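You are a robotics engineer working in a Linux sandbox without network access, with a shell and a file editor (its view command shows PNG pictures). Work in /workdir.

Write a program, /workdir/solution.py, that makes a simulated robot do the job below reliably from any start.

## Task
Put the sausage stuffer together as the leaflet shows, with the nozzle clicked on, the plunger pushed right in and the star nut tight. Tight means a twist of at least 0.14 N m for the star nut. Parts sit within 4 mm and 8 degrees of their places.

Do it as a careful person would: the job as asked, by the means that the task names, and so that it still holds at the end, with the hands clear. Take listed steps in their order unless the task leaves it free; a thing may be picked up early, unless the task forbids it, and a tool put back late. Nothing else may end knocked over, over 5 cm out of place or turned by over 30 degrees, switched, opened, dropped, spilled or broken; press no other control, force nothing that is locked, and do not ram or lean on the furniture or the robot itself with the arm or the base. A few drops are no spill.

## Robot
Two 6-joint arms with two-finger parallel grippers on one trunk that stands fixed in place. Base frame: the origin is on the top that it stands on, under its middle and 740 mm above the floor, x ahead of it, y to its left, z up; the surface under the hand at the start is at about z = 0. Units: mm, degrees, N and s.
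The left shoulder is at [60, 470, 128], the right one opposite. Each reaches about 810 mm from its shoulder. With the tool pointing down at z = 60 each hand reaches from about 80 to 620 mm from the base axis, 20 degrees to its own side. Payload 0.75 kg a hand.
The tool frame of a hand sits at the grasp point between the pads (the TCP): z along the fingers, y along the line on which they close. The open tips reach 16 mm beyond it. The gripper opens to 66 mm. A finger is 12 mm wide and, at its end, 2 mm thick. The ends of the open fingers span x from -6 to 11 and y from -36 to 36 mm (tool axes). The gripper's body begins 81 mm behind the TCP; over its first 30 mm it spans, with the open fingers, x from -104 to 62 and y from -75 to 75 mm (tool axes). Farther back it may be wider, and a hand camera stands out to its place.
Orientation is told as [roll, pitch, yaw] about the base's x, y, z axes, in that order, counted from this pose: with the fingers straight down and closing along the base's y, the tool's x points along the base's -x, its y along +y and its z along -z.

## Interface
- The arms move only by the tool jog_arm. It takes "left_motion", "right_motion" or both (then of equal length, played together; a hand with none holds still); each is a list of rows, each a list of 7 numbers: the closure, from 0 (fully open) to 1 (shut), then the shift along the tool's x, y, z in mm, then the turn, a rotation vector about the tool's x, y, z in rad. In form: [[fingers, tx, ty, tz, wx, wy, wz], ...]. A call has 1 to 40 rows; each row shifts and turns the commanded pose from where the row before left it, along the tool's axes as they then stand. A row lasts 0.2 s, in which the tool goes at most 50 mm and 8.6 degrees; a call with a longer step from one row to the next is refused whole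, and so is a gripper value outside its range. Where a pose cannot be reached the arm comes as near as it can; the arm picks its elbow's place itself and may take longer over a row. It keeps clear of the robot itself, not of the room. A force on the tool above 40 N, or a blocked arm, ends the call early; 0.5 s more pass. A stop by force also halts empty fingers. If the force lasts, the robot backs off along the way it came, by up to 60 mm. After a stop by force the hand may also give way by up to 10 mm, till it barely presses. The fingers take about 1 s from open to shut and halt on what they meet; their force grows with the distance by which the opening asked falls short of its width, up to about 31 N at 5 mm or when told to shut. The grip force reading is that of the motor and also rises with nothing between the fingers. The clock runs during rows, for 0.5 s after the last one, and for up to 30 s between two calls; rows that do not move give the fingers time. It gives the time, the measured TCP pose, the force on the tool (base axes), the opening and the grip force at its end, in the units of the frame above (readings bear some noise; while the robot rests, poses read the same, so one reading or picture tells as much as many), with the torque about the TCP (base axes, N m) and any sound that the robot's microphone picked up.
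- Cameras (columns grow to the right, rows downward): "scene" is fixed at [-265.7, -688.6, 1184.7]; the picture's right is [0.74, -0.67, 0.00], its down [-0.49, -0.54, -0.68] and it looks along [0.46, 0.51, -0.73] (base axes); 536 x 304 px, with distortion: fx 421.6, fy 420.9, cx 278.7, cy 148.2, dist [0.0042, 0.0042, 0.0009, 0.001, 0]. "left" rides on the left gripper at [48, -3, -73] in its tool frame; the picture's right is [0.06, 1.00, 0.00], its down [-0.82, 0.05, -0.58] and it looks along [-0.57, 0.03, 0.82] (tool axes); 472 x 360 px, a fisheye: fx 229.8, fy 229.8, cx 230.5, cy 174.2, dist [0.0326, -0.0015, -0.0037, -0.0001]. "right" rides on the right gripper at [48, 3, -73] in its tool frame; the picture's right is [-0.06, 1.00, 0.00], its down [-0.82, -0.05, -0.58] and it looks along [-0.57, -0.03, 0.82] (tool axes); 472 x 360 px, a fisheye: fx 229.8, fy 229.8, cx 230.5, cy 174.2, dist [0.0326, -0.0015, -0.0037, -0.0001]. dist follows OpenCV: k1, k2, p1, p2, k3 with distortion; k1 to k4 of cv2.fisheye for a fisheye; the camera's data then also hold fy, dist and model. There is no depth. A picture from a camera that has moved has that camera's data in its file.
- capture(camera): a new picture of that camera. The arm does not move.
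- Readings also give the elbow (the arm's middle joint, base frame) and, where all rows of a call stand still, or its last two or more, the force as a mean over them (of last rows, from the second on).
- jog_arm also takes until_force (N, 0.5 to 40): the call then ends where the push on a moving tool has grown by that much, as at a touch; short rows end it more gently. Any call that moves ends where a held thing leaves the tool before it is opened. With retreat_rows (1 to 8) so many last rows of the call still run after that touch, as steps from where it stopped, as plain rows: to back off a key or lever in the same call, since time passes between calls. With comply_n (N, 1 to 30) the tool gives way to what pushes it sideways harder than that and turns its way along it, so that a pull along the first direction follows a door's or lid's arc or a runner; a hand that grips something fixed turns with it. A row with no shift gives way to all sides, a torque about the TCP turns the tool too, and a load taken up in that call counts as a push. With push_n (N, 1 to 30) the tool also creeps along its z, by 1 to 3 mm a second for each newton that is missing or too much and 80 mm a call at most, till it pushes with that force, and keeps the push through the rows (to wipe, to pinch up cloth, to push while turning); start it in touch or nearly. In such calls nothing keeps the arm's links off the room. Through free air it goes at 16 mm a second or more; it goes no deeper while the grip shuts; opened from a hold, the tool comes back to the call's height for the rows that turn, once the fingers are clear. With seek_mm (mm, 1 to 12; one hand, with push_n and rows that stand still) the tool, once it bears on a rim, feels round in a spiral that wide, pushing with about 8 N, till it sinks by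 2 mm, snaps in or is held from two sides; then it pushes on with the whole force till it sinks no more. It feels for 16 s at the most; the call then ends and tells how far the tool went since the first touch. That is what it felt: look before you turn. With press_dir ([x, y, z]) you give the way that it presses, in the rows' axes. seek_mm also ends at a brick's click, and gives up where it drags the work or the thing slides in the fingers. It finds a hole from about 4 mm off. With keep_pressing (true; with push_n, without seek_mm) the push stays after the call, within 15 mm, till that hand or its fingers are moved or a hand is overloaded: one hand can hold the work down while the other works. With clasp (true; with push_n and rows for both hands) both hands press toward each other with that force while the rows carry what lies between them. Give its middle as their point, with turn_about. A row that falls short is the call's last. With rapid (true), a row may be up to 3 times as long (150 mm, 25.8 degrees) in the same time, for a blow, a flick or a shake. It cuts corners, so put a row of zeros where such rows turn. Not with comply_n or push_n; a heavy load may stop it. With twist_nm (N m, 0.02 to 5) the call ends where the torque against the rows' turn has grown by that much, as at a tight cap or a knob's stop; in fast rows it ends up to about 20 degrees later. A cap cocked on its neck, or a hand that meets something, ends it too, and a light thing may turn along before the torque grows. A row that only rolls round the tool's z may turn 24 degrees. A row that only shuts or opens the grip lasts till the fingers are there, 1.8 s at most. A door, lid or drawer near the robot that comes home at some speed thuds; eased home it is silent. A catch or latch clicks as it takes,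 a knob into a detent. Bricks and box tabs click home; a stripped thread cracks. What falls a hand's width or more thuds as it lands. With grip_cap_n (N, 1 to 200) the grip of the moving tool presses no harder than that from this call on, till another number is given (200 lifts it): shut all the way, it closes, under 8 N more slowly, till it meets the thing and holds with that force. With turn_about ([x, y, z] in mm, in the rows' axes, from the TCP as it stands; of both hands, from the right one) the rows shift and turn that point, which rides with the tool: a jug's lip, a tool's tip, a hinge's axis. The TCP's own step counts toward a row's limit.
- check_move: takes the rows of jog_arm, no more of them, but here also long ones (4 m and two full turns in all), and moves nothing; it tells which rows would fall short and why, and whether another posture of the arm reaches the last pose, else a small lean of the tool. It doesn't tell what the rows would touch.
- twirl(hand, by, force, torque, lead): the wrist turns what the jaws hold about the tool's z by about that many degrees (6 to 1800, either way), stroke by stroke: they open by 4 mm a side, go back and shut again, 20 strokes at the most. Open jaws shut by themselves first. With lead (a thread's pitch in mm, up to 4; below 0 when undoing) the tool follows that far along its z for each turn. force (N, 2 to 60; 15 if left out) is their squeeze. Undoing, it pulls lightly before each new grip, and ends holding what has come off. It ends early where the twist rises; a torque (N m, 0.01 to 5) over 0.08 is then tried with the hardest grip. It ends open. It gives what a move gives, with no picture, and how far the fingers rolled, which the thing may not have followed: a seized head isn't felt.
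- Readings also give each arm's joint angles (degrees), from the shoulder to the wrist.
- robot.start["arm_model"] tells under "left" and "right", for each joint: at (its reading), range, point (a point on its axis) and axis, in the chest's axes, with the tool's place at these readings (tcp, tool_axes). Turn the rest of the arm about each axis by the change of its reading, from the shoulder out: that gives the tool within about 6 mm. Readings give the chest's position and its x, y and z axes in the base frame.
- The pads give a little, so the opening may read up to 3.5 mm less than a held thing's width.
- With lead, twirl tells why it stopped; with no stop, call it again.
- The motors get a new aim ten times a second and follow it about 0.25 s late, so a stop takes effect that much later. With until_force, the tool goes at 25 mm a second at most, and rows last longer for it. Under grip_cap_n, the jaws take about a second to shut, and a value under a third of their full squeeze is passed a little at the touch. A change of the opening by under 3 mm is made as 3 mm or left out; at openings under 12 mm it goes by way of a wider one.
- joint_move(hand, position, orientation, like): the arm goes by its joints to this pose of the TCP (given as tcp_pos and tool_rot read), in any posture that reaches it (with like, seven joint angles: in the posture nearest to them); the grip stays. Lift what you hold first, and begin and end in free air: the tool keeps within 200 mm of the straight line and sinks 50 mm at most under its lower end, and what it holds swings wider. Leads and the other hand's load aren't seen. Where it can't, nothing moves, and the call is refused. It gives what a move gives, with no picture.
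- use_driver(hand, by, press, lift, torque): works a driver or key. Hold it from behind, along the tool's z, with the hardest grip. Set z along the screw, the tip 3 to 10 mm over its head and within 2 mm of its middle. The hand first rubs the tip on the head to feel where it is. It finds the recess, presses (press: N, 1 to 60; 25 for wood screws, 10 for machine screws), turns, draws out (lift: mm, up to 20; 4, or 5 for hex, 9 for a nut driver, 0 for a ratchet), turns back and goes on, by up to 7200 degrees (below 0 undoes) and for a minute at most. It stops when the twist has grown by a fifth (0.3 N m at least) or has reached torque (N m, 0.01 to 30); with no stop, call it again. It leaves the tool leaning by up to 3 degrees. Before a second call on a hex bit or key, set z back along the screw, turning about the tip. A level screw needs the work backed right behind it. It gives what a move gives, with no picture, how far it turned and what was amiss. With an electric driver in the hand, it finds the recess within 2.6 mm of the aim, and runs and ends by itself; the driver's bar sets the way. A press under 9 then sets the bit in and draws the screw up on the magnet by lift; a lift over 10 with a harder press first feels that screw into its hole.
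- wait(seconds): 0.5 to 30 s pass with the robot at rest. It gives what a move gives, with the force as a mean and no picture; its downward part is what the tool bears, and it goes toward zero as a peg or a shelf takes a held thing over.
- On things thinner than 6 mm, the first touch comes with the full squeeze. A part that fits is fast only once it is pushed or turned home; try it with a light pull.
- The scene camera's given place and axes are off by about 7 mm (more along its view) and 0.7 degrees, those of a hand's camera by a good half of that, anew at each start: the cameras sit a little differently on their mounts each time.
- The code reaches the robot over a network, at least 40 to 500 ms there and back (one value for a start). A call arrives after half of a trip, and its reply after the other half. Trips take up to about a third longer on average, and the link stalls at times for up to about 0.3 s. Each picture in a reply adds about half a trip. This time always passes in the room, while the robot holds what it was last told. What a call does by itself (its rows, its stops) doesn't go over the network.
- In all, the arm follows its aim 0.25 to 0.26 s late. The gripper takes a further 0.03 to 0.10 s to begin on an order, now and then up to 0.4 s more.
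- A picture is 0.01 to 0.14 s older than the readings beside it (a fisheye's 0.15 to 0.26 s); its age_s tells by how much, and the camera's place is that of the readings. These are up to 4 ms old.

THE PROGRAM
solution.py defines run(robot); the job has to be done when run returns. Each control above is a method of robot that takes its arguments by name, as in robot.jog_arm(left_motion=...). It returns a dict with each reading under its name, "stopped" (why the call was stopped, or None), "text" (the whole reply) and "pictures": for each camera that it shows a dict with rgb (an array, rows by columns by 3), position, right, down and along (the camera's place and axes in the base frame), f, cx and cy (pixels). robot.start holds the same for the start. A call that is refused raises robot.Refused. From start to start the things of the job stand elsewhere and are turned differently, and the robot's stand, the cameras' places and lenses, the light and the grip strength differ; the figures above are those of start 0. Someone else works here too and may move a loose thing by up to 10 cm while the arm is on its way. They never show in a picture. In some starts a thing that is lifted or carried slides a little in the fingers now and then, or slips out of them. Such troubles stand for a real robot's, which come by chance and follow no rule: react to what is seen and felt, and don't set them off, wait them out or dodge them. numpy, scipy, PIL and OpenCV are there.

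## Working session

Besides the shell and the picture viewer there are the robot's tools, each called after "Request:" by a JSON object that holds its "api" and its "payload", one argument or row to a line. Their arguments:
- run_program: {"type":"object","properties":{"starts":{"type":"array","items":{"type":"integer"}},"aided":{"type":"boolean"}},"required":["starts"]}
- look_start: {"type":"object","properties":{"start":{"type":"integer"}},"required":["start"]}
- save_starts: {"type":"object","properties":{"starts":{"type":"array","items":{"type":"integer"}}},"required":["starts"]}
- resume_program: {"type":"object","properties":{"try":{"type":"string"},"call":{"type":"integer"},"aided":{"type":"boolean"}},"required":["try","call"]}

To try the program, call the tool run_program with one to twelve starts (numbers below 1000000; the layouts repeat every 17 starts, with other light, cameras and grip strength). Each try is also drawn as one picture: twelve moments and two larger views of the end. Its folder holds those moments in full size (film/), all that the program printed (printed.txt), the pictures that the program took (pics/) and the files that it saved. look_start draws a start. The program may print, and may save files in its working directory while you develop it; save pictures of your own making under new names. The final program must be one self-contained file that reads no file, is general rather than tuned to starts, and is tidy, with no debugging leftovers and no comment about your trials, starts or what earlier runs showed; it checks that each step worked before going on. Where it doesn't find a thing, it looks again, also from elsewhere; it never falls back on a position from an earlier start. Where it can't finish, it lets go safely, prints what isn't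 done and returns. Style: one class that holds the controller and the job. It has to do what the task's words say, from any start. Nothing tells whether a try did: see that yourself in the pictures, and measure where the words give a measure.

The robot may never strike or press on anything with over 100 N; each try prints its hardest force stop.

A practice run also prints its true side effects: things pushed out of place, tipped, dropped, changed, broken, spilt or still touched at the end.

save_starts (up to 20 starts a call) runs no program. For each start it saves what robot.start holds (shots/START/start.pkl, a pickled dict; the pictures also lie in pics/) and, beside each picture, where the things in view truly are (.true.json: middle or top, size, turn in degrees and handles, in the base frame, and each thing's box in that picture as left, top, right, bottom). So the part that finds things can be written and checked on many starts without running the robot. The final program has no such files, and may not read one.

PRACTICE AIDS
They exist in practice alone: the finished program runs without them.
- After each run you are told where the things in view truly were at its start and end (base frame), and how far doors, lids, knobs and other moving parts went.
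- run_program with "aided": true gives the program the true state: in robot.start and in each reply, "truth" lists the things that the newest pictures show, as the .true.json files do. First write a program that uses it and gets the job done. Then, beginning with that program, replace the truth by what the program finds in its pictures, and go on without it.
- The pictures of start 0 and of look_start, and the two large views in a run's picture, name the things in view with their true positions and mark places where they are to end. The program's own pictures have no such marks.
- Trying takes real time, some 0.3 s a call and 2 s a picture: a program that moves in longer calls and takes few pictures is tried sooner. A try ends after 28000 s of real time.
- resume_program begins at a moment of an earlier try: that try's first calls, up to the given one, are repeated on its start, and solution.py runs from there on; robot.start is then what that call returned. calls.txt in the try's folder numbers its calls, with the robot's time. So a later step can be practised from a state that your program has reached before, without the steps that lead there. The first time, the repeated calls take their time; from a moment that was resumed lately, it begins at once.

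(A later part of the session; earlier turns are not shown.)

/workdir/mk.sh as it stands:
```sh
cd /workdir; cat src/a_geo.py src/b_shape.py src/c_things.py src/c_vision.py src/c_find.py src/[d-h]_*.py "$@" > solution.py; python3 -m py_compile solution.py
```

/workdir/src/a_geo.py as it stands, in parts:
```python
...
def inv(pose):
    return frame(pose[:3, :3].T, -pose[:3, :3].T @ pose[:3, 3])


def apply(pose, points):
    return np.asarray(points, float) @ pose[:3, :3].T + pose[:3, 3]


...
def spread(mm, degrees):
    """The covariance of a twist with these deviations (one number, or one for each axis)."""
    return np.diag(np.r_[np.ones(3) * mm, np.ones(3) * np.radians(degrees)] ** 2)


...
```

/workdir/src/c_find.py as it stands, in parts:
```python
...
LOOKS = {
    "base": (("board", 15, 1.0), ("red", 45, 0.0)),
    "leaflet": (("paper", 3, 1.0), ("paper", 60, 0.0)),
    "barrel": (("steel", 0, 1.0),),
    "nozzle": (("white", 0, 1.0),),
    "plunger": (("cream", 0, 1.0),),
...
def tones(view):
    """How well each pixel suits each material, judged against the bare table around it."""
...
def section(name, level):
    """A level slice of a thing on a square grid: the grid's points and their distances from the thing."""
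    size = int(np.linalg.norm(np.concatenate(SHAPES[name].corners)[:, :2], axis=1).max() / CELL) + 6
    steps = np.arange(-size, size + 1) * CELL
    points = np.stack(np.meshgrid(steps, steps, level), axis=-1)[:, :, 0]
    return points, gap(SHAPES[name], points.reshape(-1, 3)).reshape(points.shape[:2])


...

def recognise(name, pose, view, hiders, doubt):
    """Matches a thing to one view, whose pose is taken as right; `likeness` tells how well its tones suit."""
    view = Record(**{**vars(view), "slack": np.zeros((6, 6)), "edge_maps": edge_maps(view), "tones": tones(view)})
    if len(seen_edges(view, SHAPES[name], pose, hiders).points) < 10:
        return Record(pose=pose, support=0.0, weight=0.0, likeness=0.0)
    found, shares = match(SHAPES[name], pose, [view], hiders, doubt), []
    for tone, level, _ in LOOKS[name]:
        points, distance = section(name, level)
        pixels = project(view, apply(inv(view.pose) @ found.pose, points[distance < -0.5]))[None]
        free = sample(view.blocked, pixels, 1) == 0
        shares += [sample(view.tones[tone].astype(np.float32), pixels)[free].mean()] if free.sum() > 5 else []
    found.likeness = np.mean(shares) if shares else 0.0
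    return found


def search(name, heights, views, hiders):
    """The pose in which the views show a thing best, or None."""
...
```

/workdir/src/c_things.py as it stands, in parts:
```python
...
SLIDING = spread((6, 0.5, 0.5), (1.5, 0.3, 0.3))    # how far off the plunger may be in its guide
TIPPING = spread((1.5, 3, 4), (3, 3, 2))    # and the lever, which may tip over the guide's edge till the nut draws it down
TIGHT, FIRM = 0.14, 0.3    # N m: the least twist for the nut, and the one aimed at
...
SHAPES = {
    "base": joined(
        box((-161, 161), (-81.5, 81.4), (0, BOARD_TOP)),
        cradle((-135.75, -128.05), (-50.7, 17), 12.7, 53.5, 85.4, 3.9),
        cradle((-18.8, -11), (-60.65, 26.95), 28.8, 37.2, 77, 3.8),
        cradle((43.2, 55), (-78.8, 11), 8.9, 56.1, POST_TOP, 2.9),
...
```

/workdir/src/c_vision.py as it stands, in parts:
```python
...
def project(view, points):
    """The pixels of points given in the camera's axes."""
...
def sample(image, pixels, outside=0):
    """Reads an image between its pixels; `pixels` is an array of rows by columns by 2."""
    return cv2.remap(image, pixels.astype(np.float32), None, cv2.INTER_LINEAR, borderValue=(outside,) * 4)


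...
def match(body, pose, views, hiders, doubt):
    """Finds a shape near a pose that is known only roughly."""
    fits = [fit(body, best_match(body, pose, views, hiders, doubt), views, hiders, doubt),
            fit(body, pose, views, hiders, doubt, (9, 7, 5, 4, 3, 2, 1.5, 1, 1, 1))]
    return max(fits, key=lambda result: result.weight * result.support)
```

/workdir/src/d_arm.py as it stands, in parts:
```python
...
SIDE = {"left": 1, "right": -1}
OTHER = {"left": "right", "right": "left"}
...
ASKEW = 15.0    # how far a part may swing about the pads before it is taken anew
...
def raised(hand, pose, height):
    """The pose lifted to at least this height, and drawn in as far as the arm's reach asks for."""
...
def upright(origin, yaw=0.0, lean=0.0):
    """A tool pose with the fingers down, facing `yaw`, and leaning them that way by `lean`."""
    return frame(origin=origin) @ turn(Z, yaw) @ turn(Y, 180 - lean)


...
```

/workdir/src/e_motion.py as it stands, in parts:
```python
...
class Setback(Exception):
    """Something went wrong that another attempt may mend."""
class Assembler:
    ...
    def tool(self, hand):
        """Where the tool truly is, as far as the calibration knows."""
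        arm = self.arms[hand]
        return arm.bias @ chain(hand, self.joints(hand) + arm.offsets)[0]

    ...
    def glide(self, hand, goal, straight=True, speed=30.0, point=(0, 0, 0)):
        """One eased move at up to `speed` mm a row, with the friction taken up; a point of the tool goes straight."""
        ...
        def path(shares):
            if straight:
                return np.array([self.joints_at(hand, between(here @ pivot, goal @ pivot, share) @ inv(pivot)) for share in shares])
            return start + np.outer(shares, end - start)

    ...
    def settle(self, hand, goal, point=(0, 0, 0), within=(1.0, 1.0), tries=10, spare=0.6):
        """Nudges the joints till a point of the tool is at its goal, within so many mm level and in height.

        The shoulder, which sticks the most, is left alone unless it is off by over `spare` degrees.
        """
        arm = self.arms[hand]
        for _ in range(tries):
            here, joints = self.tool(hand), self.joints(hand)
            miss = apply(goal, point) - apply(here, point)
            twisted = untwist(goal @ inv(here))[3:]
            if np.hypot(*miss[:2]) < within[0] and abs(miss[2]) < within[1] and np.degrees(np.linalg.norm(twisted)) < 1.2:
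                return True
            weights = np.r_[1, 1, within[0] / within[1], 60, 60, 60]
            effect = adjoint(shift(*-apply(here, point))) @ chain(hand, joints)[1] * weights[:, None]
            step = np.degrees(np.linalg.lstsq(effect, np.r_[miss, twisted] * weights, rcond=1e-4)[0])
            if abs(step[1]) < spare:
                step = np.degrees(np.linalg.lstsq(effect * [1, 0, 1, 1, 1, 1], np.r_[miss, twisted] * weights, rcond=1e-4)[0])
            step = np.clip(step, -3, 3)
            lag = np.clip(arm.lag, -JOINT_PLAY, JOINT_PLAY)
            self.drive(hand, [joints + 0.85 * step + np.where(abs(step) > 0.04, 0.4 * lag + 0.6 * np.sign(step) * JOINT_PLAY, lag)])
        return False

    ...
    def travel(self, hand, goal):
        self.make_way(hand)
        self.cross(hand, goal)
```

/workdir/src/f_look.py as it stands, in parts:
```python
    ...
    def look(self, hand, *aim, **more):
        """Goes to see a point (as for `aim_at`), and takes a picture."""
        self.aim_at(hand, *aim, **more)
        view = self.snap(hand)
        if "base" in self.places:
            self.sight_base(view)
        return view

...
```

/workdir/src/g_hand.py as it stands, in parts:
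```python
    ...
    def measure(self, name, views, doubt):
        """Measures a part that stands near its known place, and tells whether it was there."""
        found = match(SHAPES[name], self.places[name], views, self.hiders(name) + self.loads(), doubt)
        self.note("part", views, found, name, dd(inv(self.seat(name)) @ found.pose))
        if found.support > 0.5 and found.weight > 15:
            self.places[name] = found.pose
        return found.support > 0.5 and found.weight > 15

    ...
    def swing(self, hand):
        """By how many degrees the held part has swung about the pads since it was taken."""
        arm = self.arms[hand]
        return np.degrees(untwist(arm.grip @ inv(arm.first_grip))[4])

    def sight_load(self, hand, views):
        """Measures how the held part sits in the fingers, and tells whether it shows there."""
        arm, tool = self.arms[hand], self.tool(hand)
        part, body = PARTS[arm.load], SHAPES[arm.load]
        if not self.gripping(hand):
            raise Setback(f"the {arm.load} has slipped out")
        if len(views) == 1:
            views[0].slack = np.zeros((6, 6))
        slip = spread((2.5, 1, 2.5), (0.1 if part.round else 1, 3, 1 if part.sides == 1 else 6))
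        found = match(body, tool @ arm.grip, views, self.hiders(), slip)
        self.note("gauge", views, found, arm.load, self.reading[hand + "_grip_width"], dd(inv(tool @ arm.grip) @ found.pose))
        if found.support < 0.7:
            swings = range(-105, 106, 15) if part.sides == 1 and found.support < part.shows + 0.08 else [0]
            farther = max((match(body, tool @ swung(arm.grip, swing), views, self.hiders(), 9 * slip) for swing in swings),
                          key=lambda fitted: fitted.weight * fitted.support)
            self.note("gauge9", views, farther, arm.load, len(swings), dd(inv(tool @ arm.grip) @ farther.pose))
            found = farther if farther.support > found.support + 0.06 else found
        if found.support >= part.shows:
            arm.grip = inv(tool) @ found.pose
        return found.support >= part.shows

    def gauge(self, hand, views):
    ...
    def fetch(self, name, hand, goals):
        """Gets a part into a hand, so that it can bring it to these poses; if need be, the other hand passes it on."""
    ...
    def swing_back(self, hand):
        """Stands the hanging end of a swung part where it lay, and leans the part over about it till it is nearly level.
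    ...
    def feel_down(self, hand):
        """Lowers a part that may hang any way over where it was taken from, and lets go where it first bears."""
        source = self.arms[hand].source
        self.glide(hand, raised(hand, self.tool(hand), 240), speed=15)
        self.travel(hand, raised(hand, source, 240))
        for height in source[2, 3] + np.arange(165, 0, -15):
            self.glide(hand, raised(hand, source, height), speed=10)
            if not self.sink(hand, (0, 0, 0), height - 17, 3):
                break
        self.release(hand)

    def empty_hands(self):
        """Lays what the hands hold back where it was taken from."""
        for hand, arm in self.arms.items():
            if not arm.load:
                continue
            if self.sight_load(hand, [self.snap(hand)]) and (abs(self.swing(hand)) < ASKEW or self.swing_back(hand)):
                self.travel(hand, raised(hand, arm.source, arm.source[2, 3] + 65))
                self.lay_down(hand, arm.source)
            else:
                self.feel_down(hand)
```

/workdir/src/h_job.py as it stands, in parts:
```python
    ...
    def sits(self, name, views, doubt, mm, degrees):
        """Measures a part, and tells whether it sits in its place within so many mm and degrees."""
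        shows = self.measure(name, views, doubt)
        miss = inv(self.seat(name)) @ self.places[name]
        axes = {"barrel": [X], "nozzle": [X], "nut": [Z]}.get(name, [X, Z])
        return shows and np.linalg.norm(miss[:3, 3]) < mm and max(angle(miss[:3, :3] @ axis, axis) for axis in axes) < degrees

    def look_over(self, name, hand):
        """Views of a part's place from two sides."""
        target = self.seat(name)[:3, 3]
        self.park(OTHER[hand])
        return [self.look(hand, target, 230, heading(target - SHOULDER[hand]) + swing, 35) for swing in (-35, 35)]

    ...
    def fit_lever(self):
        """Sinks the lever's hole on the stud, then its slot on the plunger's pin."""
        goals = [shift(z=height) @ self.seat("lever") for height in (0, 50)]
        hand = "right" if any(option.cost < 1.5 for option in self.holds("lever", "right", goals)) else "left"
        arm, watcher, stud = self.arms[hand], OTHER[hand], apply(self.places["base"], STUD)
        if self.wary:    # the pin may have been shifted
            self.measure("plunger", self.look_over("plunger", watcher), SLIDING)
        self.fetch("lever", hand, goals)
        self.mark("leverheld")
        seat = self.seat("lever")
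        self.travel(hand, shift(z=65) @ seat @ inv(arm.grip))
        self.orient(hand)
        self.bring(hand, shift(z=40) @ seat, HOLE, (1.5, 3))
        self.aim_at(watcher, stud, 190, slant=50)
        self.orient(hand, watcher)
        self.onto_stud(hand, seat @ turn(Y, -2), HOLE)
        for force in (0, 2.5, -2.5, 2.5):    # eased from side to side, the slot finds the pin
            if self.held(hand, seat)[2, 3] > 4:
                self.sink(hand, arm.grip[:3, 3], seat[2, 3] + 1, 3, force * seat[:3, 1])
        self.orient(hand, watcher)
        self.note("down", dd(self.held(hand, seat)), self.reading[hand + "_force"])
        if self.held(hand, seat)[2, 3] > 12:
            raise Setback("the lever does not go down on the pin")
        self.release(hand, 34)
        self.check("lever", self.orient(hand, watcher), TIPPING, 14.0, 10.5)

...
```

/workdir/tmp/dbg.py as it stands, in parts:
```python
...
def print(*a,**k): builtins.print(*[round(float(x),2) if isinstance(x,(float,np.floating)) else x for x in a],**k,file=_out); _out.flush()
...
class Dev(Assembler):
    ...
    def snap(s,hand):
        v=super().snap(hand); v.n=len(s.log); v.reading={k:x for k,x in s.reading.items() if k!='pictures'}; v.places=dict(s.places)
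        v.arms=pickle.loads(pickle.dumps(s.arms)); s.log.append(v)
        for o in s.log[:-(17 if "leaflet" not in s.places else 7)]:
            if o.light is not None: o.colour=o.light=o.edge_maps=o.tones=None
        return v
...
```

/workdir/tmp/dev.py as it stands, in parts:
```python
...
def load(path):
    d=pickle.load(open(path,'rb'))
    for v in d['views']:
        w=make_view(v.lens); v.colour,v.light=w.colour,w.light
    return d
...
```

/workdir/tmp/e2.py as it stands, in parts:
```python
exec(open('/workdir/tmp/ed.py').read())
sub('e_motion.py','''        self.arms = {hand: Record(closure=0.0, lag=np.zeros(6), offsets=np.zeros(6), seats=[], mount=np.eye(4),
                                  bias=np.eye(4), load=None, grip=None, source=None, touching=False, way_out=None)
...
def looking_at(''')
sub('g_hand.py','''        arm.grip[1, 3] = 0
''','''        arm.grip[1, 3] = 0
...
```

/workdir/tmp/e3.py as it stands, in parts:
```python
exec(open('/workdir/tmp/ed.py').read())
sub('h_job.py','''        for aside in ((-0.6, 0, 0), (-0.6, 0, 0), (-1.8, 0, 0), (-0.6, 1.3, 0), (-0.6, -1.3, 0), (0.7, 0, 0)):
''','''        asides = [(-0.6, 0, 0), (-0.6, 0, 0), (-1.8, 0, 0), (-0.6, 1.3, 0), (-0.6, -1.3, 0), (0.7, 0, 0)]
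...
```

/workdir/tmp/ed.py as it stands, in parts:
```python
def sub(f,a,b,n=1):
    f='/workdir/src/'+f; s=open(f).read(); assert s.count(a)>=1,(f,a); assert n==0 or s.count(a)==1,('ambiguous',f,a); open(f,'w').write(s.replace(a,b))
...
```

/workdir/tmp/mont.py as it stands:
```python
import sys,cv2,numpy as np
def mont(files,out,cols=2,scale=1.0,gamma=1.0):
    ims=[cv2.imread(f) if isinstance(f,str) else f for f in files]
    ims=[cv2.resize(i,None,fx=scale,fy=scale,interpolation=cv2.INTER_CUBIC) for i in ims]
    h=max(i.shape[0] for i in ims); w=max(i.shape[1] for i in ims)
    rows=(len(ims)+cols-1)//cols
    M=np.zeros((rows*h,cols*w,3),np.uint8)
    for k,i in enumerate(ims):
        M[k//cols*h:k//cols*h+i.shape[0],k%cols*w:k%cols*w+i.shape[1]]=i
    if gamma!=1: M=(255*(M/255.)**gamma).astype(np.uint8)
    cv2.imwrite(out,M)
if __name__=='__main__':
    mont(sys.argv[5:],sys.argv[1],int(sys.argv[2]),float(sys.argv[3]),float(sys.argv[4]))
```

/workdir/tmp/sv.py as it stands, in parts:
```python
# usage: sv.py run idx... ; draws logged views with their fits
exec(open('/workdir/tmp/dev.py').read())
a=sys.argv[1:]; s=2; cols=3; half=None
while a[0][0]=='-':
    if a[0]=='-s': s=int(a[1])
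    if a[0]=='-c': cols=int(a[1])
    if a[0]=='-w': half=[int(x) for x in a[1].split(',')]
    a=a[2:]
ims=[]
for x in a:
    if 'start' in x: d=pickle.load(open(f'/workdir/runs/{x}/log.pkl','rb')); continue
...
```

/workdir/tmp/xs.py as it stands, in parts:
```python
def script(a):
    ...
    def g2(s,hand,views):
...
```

```bash
cd /workdir; python3 tmp/sv.py -c 2 -s 2 -w 60,100,420,340 062_start52 95 96 104r 105r 104 105; sed -n 395,425p runs/062_start52/dbg.txt | grep -v "stops so far" | grep -v "route\|aim \|sink\|base#\|bias" | cut -c1-170
```

```text
756s [522] wig 0 [-0.7 -0.7 -7. ]
756s [522] wig 2.5 [-0.7 -0.7 -7. ]
756s [522] wig -2.5 [-0.7 -0.7 -7. ]
  gauge#89,90 s0.85 w207 l0.00 [407.2 -16.5  95.5] ypr 144.3 2.7 0.0 lever 23.4 [-0.2  0.   0.3 -0.   0.1  0. ]
759s [526] on [-0.4 -1.1 -7.5]
  gauge#91,92 s0.85 w194 l0.00 [407.4 -16.8  78.7] ypr 144.5 -0.2 0.2 lever 23.4 [-0.2  0.1 -0.5  0.4  4.3 -0.2]
768s [536] down [-0.8  0.6  0.4  0.3  0.  -0.2] [-4.3, 5.1, 1.4]
  part#93,94 s0.89 w180 l0.00 [407.1 -17.1  79.4] ypr 144.8 0.1 -0.5 lever [-0.7  1.   1.2 -0.4 -0.2  0.1]
MARK fit_lever call 544 t=780
```

View /workdir/tmp/a.png

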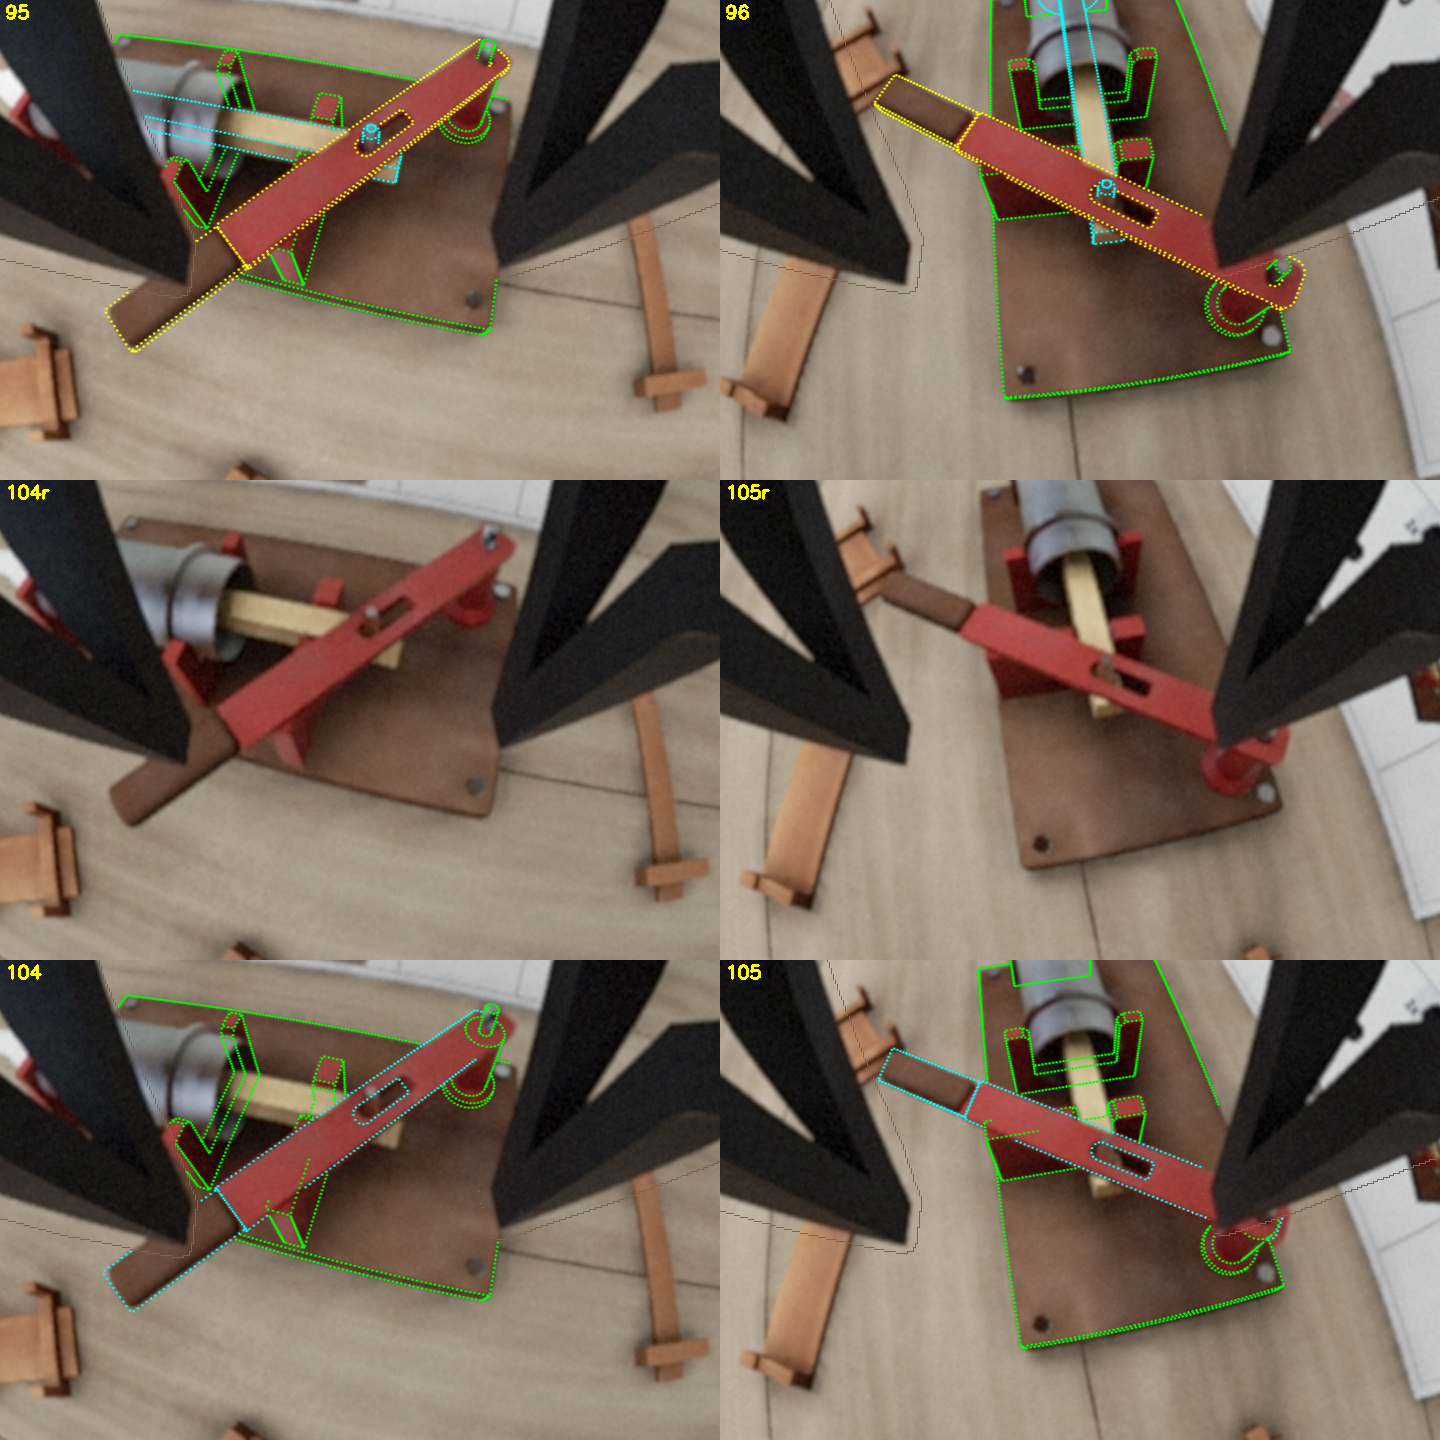

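```bash
cd /workdir; python3 - <<'E'
import re,glob,collections,numpy as np
np.set_printoptions(suppress=True,precision=1,linewidth=200)
d=collections.defaultdict(list)
for f in sorted(glob.glob('runs/0[3-6]*/dbg.txt')):
    if f[5:8]<'039': continue
    cur=[]
    for l in open(f):
        m=re.match(r'  part#([\d,]+) s([\d.]+) w(\d+) .* ypr \S+ \S+ \S+ (\w+) \[(.*)\]',l)
        if m: cur.append((m[4],float(m[2]),int(m[3]),np.array(m[5].split(),float),f[5:-8],m[1]))
        if l.startswith('Setback'): cur=[]
        if l.startswith('MARK'):
            for c in cur: d[l.split()[1],c[0]].append(c[1:])
            cur=[]
for k,v in sorted(d.items()):
    if len(v)<8: continue
    M=np.array([x[2] for x in v]); s=np.array([x[0] for x in v])
    print(k,len(v),'sup min %.2f p5 %.2f'%(s.min(),np.percentile(s,5)),'wmin',min(x[1] for x in v),'min',M.min(0),'max',M.max(0),'maxdist %.1f'%np.linalg.norm(M[:,:3],axis=1).max())
E
```

```text
('check_lever', 'lever') 24 sup min 0.71 p5 0.72 wmin 229 min [ -1.3  -2.6  -1.6 -10.1  -0.2  -2. ] max [ 0.6 -0.1  2.4  5.5  4.   0.5] maxdist 3.0
('check_lever', 'plunger') 31 sup min 0.72 p5 0.74 wmin 67 min [ 0.2 -1.5 -0.7 -0.6 -0.7 -0.5] max [9.3 0.5 1.2 1.  0.3 0.9] maxdist 9.4
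('check_lever2', 'lever') 23 sup min 0.70 p5 0.70 wmin 245 min [-1.3 -3.2 -1.1 -3.2 -0.4 -2.6] max [ 0.7 -0.   0.4  0.4  0.8  0. ] maxdist 3.4
('check_lever2', 'plunger') 24 sup min 0.72 p5 0.76 wmin 68 min [ 0.1 -1.5 -0.5 -1.3 -0.8 -0.5] max [3.8 0.3 1.3 1.3 0.2 0.5] maxdist 3.8
('check_nozzle', 'barrel') 28 sup min 0.76 p5 0.76 wmin 70 min [ 0.6 -0.8 -1.3 -1.4 -0.6 -0.5] max [2.3 1.5 0.5 0.2 0.3 0.2] maxdist 2.8
('check_nozzle', 'nozzle') 34 sup min 0.90 p5 0.91 wmin 58 min [-0.1 -1.8 -1.8 -0.9 -1.5 -0.6] max [0.7 1.3 1.1 0.5 1.8 1.1] maxdist 2.1
('check_nozzle2', 'barrel') 24 sup min 0.77 p5 0.77 wmin 62 min [-0.8 -0.8 -1.2 -1.6 -0.5 -0.5] max [ 0.6  1.5  0.6  0.1  0.2 -0. ] maxdist 1.9
('check_nozzle2', 'nozzle') 24 sup min 0.92 p5 0.92 wmin 59 min [-1.7 -1.4 -1.7 -1.3 -1.3 -0.2] max [-1.1  1.2  1.3  0.4  1.7  1. ] maxdist 2.5
('fit_barrel', 'barrel') 36 sup min 0.71 p5 0.72 wmin 150 min [-0.6 -0.8 -0.2 -1.4 -0.4 -0.5] max [1.6 1.2 0.9 0.2 0.3 0.4] maxdist 1.8
('fit_lever', 'lever') 32 sup min 0.74 p5 0.81 wmin 169 min [-1.8 -2.3 -1.1 -2.  -0.5 -1.6] max [1.  5.6 3.  4.8 4.4 2.7] maxdist 5.9
('fit_lever', 'plunger') 8 sup min 0.75 p5 0.76 wmin 64 min [-0.2 -1.1 -0.5 -0.3 -0.7 -0. ] max [2.  0.6 0.3 1.1 0.2 0.4] maxdist 2.3
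('leverheld', 'plunger') 10 sup min 0.56 p5 0.62 wmin 17 min [-0.1 -0.6 -0.7 -0.6 -0.3 -0.7] max [2.6 0.4 1.3 2.3 0.3 0.2] maxdist 2.6
('push_plunger', 'plunger') 62 sup min 0.62 p5 0.67 wmin 52 min [ 0.2 -1.7 -0.6 -1.4 -0.8 -0.9] max [101.5   0.8   2.    0.8   3.6   1.1] maxdist 101.5
('start_nut', 'nut') 26 sup min 0.65 p5 0.67 wmin 72 min [-1.6 -0.6  5.2 -1.3 -1.8  1.1] max [ 1.9  0.5  9.   0.8  0.6 99.5] maxdist 9.1
('tighten_nut', 'nut') 25 sup min 0.73 p5 0.74 wmin 46 min [ -0.8  -0.3  -3.   -0.5  -1.4 -42.7] max [ 1.3  1.9 -0.1  2.   2.2 96.9] maxdist 3.6
```

```bash
cd /workdir; python3 - <<'E'
import re,glob,numpy as np
F=[]
for f in sorted(glob.glob('runs/0[3-6]*/dbg.txt')):
    if f[5:8]<'039': continue
    for l in open(f):
        if ' bring ' in l or ' shut ' in l and 0:
            m=re.search(r'\[([-\d., ]+)\]\s*$',l); F.append((np.linalg.norm(eval('['+m[1]+']')),f[5:-8],l[:12]))
print(len(F),np.percentile([x[0] for x in F],[50,90,99,99.9,100]).round(1),sorted(F)[-6:])
E
python3 - <<'E'
import pickle,sys
sys.path.insert(0,'/workdir/tmp')
exec(open('/workdir/tmp/dev.py').read())
d=pickle.load(open('/workdir/runs/062_start49/log.pkl','rb'))
for n,k,a,r in d['calls'][254:264]:
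    print(n,k,len(a.get('right_motion',[])),r.get('right_tcp_pos'),r.get('right_force'),r.get('right_grip_width'),r.get('stopped') and 'STOP')
E
```

```text
1076 [ 2.8  8.1 11.7 12.6 13.2] [(np.float64(12.006664815842907), '052_start52', '889s [563] b'), (np.float64(12.025389806571761), '062_start51', '784s [514] b'), (np.float64(12.427389106324787), '054_start69', '739s [511] b'), (np.float64(12.455119429375216), '046_start60', '794s [567] b'), (np.float64(12.627351266199891), '060_start87', '655s [533] b'), (np.float64(13.24009063413087), '052_start52', '878s [554] b')]
255 capture 0 None None None None
256 jog_arm 3 [137.9, -206.6, 114.9] [-2.4, -2.0, -0.6] 40.0 None
257 jog_arm 5 [146.2, -191.2, 72.6] [0.0, 0.3, 1.5] 40.0 None
258 wait 0 [146.2, -191.2, 72.3] [0.9, 1.2, 1.6] 40.0 None
259 capture 0 None None None None
260 jog_arm 4 [136.6, -196.6, 46.3] [2.5, -4.5, 17.1] 38.9 None
261 jog_arm 1 [137.0, -195.8, 46.0] [3.3, -9.4, 31.8] 37.6 None
262 jog_arm 1 [136.5, -195.5, 46.6] [-1.8, -2.2, 8.2] 39.3 STOP
263 jog_arm 0 [137.0, -195.1, 46.5] [-0.4, -2.1, 2.9] 36.0 None
264 jog_arm 0 [137.0, -195.1, 46.5] [-0.8, -0.7, 2.0] 36.0 None
```

```bash
cd /workdir; cp -r src tmp/src_old10; cat tmp/ed.py; python3 - <<'E'
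exec(open('/workdir/tmp/ed.py').read())
sub('c_find.py','''    found, shares = match(SHAPES[name], pose, [view], hiders, doubt), []
    for tone, level, _ in LOOKS[name]:
        points, distance = section(name, level)
        pixels = project(view, apply(inv(view.pose) @ found.pose, points[distance < -0.5]))[None]
        free = sample(view.blocked, pixels, 1) == 0
        shares += [sample(view.tones[tone].astype(np.float32), pixels)[free].mean()] if free.sum() > 5 else []
    found.likeness = np.mean(shares) if shares else 0.0
    return found
''','''    found = match(SHAPES[name], pose, [view], hiders, doubt)
    found.likeness = likeness(name, found.pose, view, LOOKS[name])
    return found
''')
sub('c_find.py','''def recognise(name, pose, view, hiders, doubt):''','''def likeness(name, pose, view, looks):
    """How much of a thing in this pose shows in these tones."""
    shares = []
    for tone, level, _ in looks:
        points, distance = section(name, level)
        pixels = project(view, apply(inv(view.pose) @ pose, points[distance < -0.5]))[None]
        free = sample(view.blocked, pixels, 1) == 0
        shares += [sample(tones(view)[tone].astype(np.float32), pixels)[free].mean()] if free.sum() > 5 else []
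    return np.mean(shares) if shares else 0.0


def recognise(name, pose, view, hiders, doubt):''')
sub('g_hand.py','''    def sight_load(self, hand, views):
        """Measures how the held part sits in the fingers, and tells whether it shows there."""''','''    def sight_load(self, hand, views, swings=(0,)):
        """Measures how the held part sits in the fingers, swung by about one of these angles, and tells whether it shows there."""''')
sub('g_hand.py','''            swings = range(-105, 106, 15) if part.sides == 1 and found.support < part.shows + 0.08 else [0]
''','')
sub('g_hand.py','''        if found.support >= part.shows:
            arm.grip = inv(tool) @ found.pose
        return found.support >= part.shows
''','''        # A plunger that hangs head down has the dark end of its rod right before the lens.
        blinded = arm.load == "plunger" and views[0].hand == hand and likeness("plunger", found.pose, views[0], [("black", 0, 0)]) > 0.42
        if found.support < part.shows or blinded:
            return False
        arm.grip = inv(tool) @ found.pose
        return True

    def show_load(self, hand):
        """Holds a part that may hang any way up to the other hand's camera, and tells whether it shows there."""
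        shown = upright((280, 80 * SIDE[hand], 260), -20 * SIDE[hand])
        self.glide(hand, raised(hand, self.tool(hand), 260), speed=15)
        self.travel(hand, shown)
        view = self.look(OTHER[hand], shown[:3, 3] - 30 * Z, 280, slant=70)
        return self.sight_load(hand, [view], range(-105, 106, 15))
''')
sub('g_hand.py','''        self.glide(hand, raised(hand, self.tool(hand), 240), speed=15)
        self.travel(hand, raised(hand, source, 240))''','''        self.travel(hand, raised(hand, source, 240))''')
sub('g_hand.py','''            if self.sight_load(hand, [self.snap(hand)]) and (abs(self.swing(hand)) < ASKEW or self.swing_back(hand)):''',
'''            shows = self.sight_load(hand, [self.snap(hand)]) or self.show_load(hand)
            if shows and (abs(self.swing(hand)) < ASKEW or self.swing_back(hand)):''')
sub('c_things.py','TIPPING = spread((1.5, 3, 4), (3, 3, 2))','TIPPING = spread((1.5, 3, 4), (0.8, 3, 2))')
sub('h_job.py','''        axes = {"barrel": [X], "nozzle": [X], "nut": [Z]}.get(name, [X, Z])''','''        axes = {"plunger": [X, Z], "nut": [Z]}.get(name, [X])''')
sub('e_motion.py','''            here, joints = self.tool(hand), self.joints(hand)
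            miss = apply(goal, point) - apply(here, point)
''','''            if not arm.touching and np.linalg.norm(self.reading[hand + "_force"]) > 22:
                raise Setback(f"the {hand} hand bears on something")
            here, joints = self.tool(hand), self.joints(hand)
            miss = apply(goal, point) - apply(here, point)
''')
E
sh mk.sh tmp/dbg.py tmp/xs.py
```

```text
def sub(f,a,b,n=1):
    f='/workdir/src/'+f; s=open(f).read(); assert s.count(a)>=1,(f,a); assert n==0 or s.count(a)==1,('ambiguous',f,a); open(f,'w').write(s.replace(a,b))
def block(f,a,b,new):
    f='/workdir/src/'+f; s=open(f).read(); i=s.index(a); j=s.index(b,i+1) if b else len(s); open(f,'w').write(s[:i]+new+s[j:])
```

Request:
{"api": "run_program", "payload": {
  "starts": [52,58,49,50],
  "aided": true
}}

```text
start 52: the program ran to its end; ended at 940 s after 614 calls; force stops 0; side effects: none; picture: runs/063_start52/film.png
truly, at the start (base frame, mm): stuffer barrel middle [238.0, 155.0, 42.0], turned 30.0 degrees; plunger middle [207.0, -64.0, 33.0], turned -109.0 degrees; stuffer lever middle [388.0, -239.0, 8.0], turned -69.0 degrees; sausage nozzle middle [289.0, 354.0, 30.0], turned -108.0 degrees; star nut middle [447.0, 273.0, 11.0], turned 78.0 degrees; nozzle rest middle [289.0, 348.0, 13.0], turned -88.0 degrees; plunger rest middle [210.0, -57.0, 14.0], turned -109.0 degrees; barrel rest middle [234.0, 155.0, 15.0], turned -60.0 degrees; lever rest middle [411.0, -235.0, 8.0], turned -169.0 degrees; leaflet middle [693.0, -14.0, 133.0], turned -89.0 degrees
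truly, at the end (base frame, mm): stuffer barrel middle [419.0, 119.0, 68.0], turned -1.0 degrees; plunger middle [420.0, 58.0, 68.0], turned -90.0 degrees; stuffer lever middle [401.0, -20.0, 78.0], turned 144.0 degrees; sausage nozzle middle [419.0, 225.0, 68.0], turned -179.0 degrees; star nut middle [447.0, 273.0, 11.0], turned 78.0 degrees; nozzle rest middle [289.0, 348.0, 13.0], turned -88.0 degrees; lever rest middle [411.0, -235.0, 8.0], turned -169.0 degrees; barrel rest middle [234.0, 155.0, 15.0], turned -59.0 degrees

start 58: the program ran to its end; ended at 2751 s after 1218 calls; force stops 0; side effects: none; picture: runs/063_start58/film.png
truly, at the start (base frame, mm): stuffer barrel middle [227.0, 212.0, 42.0], turned 33.0 degrees; plunger middle [199.0, -20.0, 33.0], turned -66.0 degrees; stuffer lever middle [431.0, -126.0, 6.0], turned -136.0 degrees; sausage nozzle middle [463.0, 399.0, 30.0], turned -146.0 degrees; star nut middle [547.0, 420.0, 11.0], turned -43.0 degrees; barrel rest middle [223.0, 212.0, 15.0], turned -57.0 degrees; nozzle rest middle [460.0, 395.0, 13.0], turned -126.0 degrees; leaflet middle [649.0, 166.0, 133.0], turned -92.0 degrees; plunger rest middle [196.0, -13.0, 14.0], turned -66.0 degrees
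truly, at the end (base frame, mm): stuffer barrel middle [419.0, 219.0, 68.0], turned -1.0 degrees; plunger middle [420.0, 155.0, 68.0], turned -89.0 degrees; stuffer lever middle [355.0, 52.0, 54.0], turned -157.0 degrees; sausage nozzle middle [419.0, 325.0, 68.0], turned -14.0 degrees; star nut middle [547.0, 420.0, 11.0], turned -43.0 degrees; nozzle rest middle [460.0, 395.0, 13.0], turned -126.0 degrees; barrel rest middle [223.0, 212.0, 15.0], turned -57.0 degrees; lever rest middle [485.0, -195.0, 8.0], turned -178.0 degrees

start 49: the program ran to its end; ended at 1031 s after 739 calls; force stops 0; side effects: none; picture: runs/063_start49/film.png
truly, at the start (base frame, mm): stuffer barrel middle [192.0, 80.0, 42.0], turned -22.0 degrees; plunger middle [120.0, -192.0, 33.0], turned -66.0 degrees; stuffer lever middle [467.0, -201.0, 6.0], turned 87.0 degrees; sausage nozzle middle [136.0, 237.0, 30.0], turned -80.0 degrees; star nut middle [440.0, 162.0, 11.0], turned 42.0 degrees; barrel rest middle [189.0, 83.0, 15.0], turned -112.0 degrees; nozzle rest middle [138.0, 232.0, 13.0], turned -60.0 degrees; plunger rest middle [116.0, -185.0, 14.0], turned -66.0 degrees; lever rest middle [380.0, -390.0, 8.0], turned 180.0 degrees; leaflet middle [601.0, 15.0, 133.0], turned -90.0 degrees
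truly, at the end (base frame, mm): stuffer barrel middle [319.0, 19.0, 68.0], turned -1.0 degrees; plunger middle [320.0, -42.0, 68.0], turned -90.0 degrees; stuffer lever middle [300.0, -120.0, 78.0], turned 145.0 degrees; sausage nozzle middle [319.0, 125.0, 68.0], turned -45.0 degrees; star nut middle [440.0, 162.0, 11.0], turned 42.0 degrees; lever rest middle [380.0, -390.0, 8.0], turned 180.0 degrees; nozzle rest middle [138.0, 232.0, 13.0], turned -60.0 degrees; meat basin middle [580.0, 480.0, 36.0], turned -90.0 degrees; plunger rest middle [114.0, -185.0, 14.0], turned -67.0 degrees

start 50: the program ran to its end; ended at 1202 s after 697 calls; force stops 0; side effects: none; picture: runs/063_start50/film.png
truly, at the start (base frame, mm): stuffer barrel middle [198.0, 203.0, 42.0], turned 23.0 degrees; plunger middle [241.0, -41.0, 33.0], turned -67.0 degrees; stuffer lever middle [462.0, -177.0, 15.0], turned 37.0 degrees; sausage nozzle middle [298.0, 368.0, 30.0], turned -146.0 degrees; star nut middle [444.0, 368.0, 11.0], turned 71.0 degrees; nozzle rest middle [295.0, 363.0, 13.0], turned -126.0 degrees; barrel rest middle [194.0, 203.0, 15.0], turned -67.0 degrees; lever rest middle [472.0, -216.0, 8.0], turned 171.0 degrees
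truly, at the end (base frame, mm): stuffer barrel middle [419.0, 219.0, 68.0], turned -1.0 degrees; plunger middle [420.0, 159.0, 68.0], turned -90.0 degrees; stuffer lever middle [401.0, 80.0, 78.0], turned 144.0 degrees; sausage nozzle middle [419.0, 325.0, 68.0], turned -178.0 degrees; star nut middle [444.0, 368.0, 11.0], turned 71.0 degrees; nozzle rest middle [295.0, 363.0, 13.0], turned -126.0 degrees; barrel rest middle [194.0, 203.0, 15.0], turned -66.0 degrees; lever rest middle [472.0, -216.0, 8.0], turned 171.0 degrees
```

```bash
cd /workdir; for s in 52 58 49 50; do echo == $s; grep -n "gauge9\|INJECT\|stands\|Setback\|Not done" runs/063_start$s/dbg.txt | grep -v "stops so far" | grep "plunger 15 \|lever 15 \|INJECT.* 2 \|stands\|Setback w\|Not done" | cut -c1-170 | head -30; done
```

```text
== 52
179:Setback INJECT plunger 2 15.8 3.2
183:Setback while putting the plunger in: the plunger does not show in the fingers
193:  gauge9#46 s0.69 w74 l0.00 [284.5 -74.9 236.6] ypr -163.8 66.5 0.9 plunger 15 [  0.6  -2.  -13.3  -0.6 -45.9  -2.1]
204:358s [226] stands 45.86 -3.58 [-1.4, -3.6, 7.4]
332:Setback INJECT lever 2 23.9 3.2
366:Setback while putting the lever on: stopped in row 7 (left hand): the held thing left the tool; the commanded pose is now the measured one
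== 58
181:Setback INJECT plunger 2 15.9 2.2
185:Setback while putting the plunger in: the plunger does not show in the fingers
195:  gauge9#46 s0.74 w77 l0.00 [284.2 -73.4 239.7] ypr -163.3 62.3 1.7 plunger 15 [ -1.2  -3.3  -8.7   1.5 -27.5  -1.8]
207:342s [236] stands 27.53 -10.28 [-2.2, -4.6, 2.7]
331:Setback INJECT lever 2 23.9 2.5
335:Setback while putting the lever on: the lever does not show in the fingers
342:Setback while putting the lever on: stopped in row 12 (right hand): the held thing left the tool; the commanded pose is now the measured one
473:Setback while putting the lever on: the lever does not lie the right way up
589:Setback while putting the lever on: the lever does not lie the right way up
705:Setback while putting the lever on: the lever does not lie the right way up
821:Setback while putting the lever on: the lever does not lie the right way up
937:Setback while putting the lever on: the lever does not lie the right way up
1053:Setback while putting the lever on: the lever does not lie the right way up
1169:Setback while putting the lever on: the lever does not lie the right way up
1285:Setback while putting the lever on: the lever does not lie the right way up
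1286:Not done: putting the lever on, checking lever and plunger, starting the nut, tightening the nut, checking the nozzle again, checking lever and plunger again
== 49
183:Setback INJECT plunger 2 15.8 3.8
187:Setback while putting the plunger in: the plunger does not show in the fingers
197:  gauge9#46 s0.68 w78 l0.00 [287.1 -76.1 237.9] ypr -160.6 55.6 0.4 plunger 15 [  1.2   0.5 -10.4   0.1 -44.8  -0.3]
400:Setback INJECT lever 2 24.0 3.1
404:Setback while putting the lever on: the lever does not show in the fingers
423:  gauge9#94 s0.83 w65 l0.00 [275.6 -80.5 235.7] ypr -158.2 -66.8 1.5 lever 15 [-5.5 -0.8 -8.   1.  56.3 -1.4]
433:792s [551] stands -56.33 2.28 [-0.2, -0.8, 3.0]
== 50
186:Setback INJECT plunger 2 16.0 2.7
190:Setback while putting the plunger in: the plunger does not show in the fingers
200:  gauge9#46 s0.76 w72 l0.00 [283.9 -76.5 239.3] ypr -165.2 66.2 0.6 plunger 15 [ -0.7  -2.1 -11.3  -2.2 -31.4  -3.8]
210:432s [251] stands 31.42 -1.57 [1.0, 0.4, 1.4]
338:Setback while putting the lever on: stopped in row 7 (right hand): the held thing left the tool; the commanded pose is now the measured one
375:Setback INJECT lever 2 10.6 0.1
377:Setback while putting the lever on: the lever has slipped out
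```

```bash
cd /workdir; sed -n 326,352p runs/063_start58/dbg.txt | grep -v "stops so far" | cut -c1-220; echo; sed -n 183,262p runs/063_start49/dbg.txt | grep -v "stops so far" | grep -v "route\|aim \|sink\|base#\|bias" | cut -c1-170
```

```text
  spot#70 s0.95 w163 l0.95 [ 433.8 -122.4    4. ] ypr -135.3 1.7 -0.7 lever
538s [382] replan 4.57 [   1.     0.    11.7 -180.     0.     0. ] [   1.     0.    11.7 -180.     0.     0. ]
  spot#71 s0.95 w180 l0.93 [ 433.5 -122.3    4.2] ypr -135.4 1.6 -0.6 lever
  spot#72 s0.97 w178 l0.93 [ 433.4 -122.7    4.2] ypr -135.3 1.5 -0.1 lever
556s [403] shut 23.5 27.9 [-0.2  0.  -0.2  0.3 -0.1 -0.1]
Setback INJECT lever 2 23.9 2.5
Setback INJECT lever 200 23.5 26.2
  gauge#74 s0.31 w48 l0.00 [ 437.5 -121.7  115.6] ypr -132.7 10.2 0.9 lever 23.5 [-4.8  2.6 -4.1  1.5 -8.1  2.5]
  gauge9#74 s0.43 w89 l0.00 [ 440.7 -114.4  128.8] ypr -141.9 -13.2 -9.9 lever 1 [-11.7  -0.4   9.4  -9.2  15.9  -5.4]
Setback while putting the lever on: the lever does not show in the fingers
572s [415] aim 0 60 224.61
572s [415] route right [20]
  base#75 right sup 0.74 w 176 [-1.  -0.9 -0.8  0.3 -0.   0.2]
577s [418] aim -15 60 244.04
577s [418] route right [20]
   [419] TEXT stopped in row 12 (right hand): the held thing left the tool; the commanded pose is now the measured one ['stopped in row 12 (right hand): the held thing left the tool; the commanded pose is now the measure
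Setback while putting the lever on: stopped in row 12 (right hand): the held thing left the tool; the commanded pose is now the measured one
588s [425] aim 0 60 220.92
588s [425] route right [-2, -4, 13, 17]
  base#76 right sup 0.69 w 265 [-1.2 -1.2  0.1  0.   0.3  0.3]
595s [430] aim -30 50 271.01
595s [430] route right [9, 8, 18]
  base#77 right sup 0.68 w 238 [-1.1 -0.1 -0.8 -0.2  0.2  0.1]
  part#76,77 s0.67 w66 l0.00 [420.4 156.6  66.9] ypr -89.6 0.0 0.4 plunger [4.4 0.1 0.1 0.5 0.1 0.3]
600s [434] route right [20]
606s [435] aim 0 30 298.89
606s [435] route left [20]

Setback INJECT plunger 2 15.8 3.8
Setback INJECT plunger 200 15.0 33.2
  gauge#43 s0.42 w61 l0.00 [ 114.6 -184.5  187.3] ypr -66.7 -4.2 -0.7 plunger 15.0 [-9.3  1.6  4.6 -0.4  4.4  0.8]
  gauge9#43 s0.41 w72 l0.00 [ 111.1 -180.4  196.7] ypr -71.7 -18.7 -1.3 plunger 1 [-14.4  -0.2  14.   -0.3  19.   -4. ]
Setback while putting the plunger in: the plunger does not show in the fingers
  gauge#44 s0.44 w62 l0.00 [ 115.8 -186.1  187.8] ypr -66.7 -2.5 -1.7 plunger 15.0 [-6.9  2.3  4.7 -1.4  2.7  0.8]
  gauge9#44 s0.41 w72 l0.00 [ 111.  -180.2  197.5] ypr -71.7 -18.1 -1.6 plunger 1 [-14.2   0.1  14.4  -0.6  18.3  -4. ]
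  gauge#45 s0.37 w50 l0.00 [ 113.9 -190.1  193.7] ypr -68.8 -4.1 -1.5 plunger 15.0 [-4.1 -1.1 10.1 -1.2  4.3 -1.4]
  gauge9#45 s0.45 w82 l0.00 [ 111.1 -184.5  201. ] ypr -73.5 -17.7 -2.4 plunger 1 [-10.3  -1.5  17.4  -1.4  18.   -5.6]
  gauge#46 s0.17 w18 l0.00 [294.  -70.4 235.4] ypr -159.3 4.0 1.0 plunger 15.0 [ -7.5  -2.4 -11.3   0.9   6.9   0.5]
  gauge9#46 s0.68 w78 l0.00 [287.1 -76.1 237.9] ypr -160.6 55.6 0.4 plunger 15 [  1.2   0.5 -10.4   0.1 -44.8  -0.3]
   [261] TEXT None ['heard: thud']
  located#47 s0.81 w107 l1.00 [ 241.2 -234.3   17.5] ypr -74.0 -0.8 9.7 plunger
  located#48 s0.78 w143 l0.86 [ 240.5 -234.9   18.6] ypr -73.3 -1.2 0.6 plunger
   pins [[0.09, 0.0], [0.06, 90.0], [0.6, -90.0]]
  attitude#49,50 s0.60 w0 l0.00 [ 241.2 -237.2   19.4] ypr -73.5 -4.1 -85.0 plunger 87.1
391s [275] roll right 0 [-20, -15, -10, -5]
402s [281] relay 0.88 9 [ 260.  -305.    23.5    0.     0.   180. ] [ 16.7   0.    6.9   0.  160.    0. ]
402s [281] plan 0.0 [ 16.7   0.    6.9   0.  160.    0. ] [ 16.7   0.    6.9   0.  160.    0. ]
  spot#53 s0.81 w101 l1.00 [ 240.7 -239.9   17.1] ypr -73.4 -5.4 3.8 plunger
413s [285] replan 0.0 [ 16.7   0.    6.9   0.  160.    0. ] [ 16.7   0.    6.9   0.  160.    0. ]
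  spot#54 s0.85 w106 l1.00 [ 240.8 -240.    17.3] ypr -73.5 -5.1 3.5 plunger
  spot#55 s0.83 w108 l0.65 [ 240.7 -239.6   17.1] ypr -73.5 -5.7 3.4 plunger
426s [299] shut 15.0 33.0 [ 0.6 -0.  -0.5 -0.4  0.3 -0.1]
  gauge#56 s0.66 w65 l0.00 [ 239.2 -240.9   76.6] ypr -73.8 -4.9 2.7 plunger 15.0 [ 0.6 -1.9  0.8 -0.7 -1.  -0.2]
  gauge9#56 s0.60 w57 l0.00 [ 235.7 -228.4   76.9] ypr -73.7 -7.3 2.9 plunger 1 [-12.3  -1.8  -0.3  -0.5   1.4  -0.2]
```

```bash
cd /workdir; python3 - <<'E'
exec(open('/workdir/tmp/ed.py').read())
sub('h_job.py','''        if self.wary:    # the pin may have been shifted
            self.measure("plunger", self.look_over("plunger", watcher), SLIDING)
        self.fetch("lever", hand, goals)
''','''        self.fetch("lever", hand, goals)
        if self.wary:    # the pin may have been shifted
            self.measure("plunger", self.look_over("plunger", watcher), SLIDING)
''')
E
sh mk.sh tmp/dbg.py tmp/xs.py
```

```text
(no output)
```

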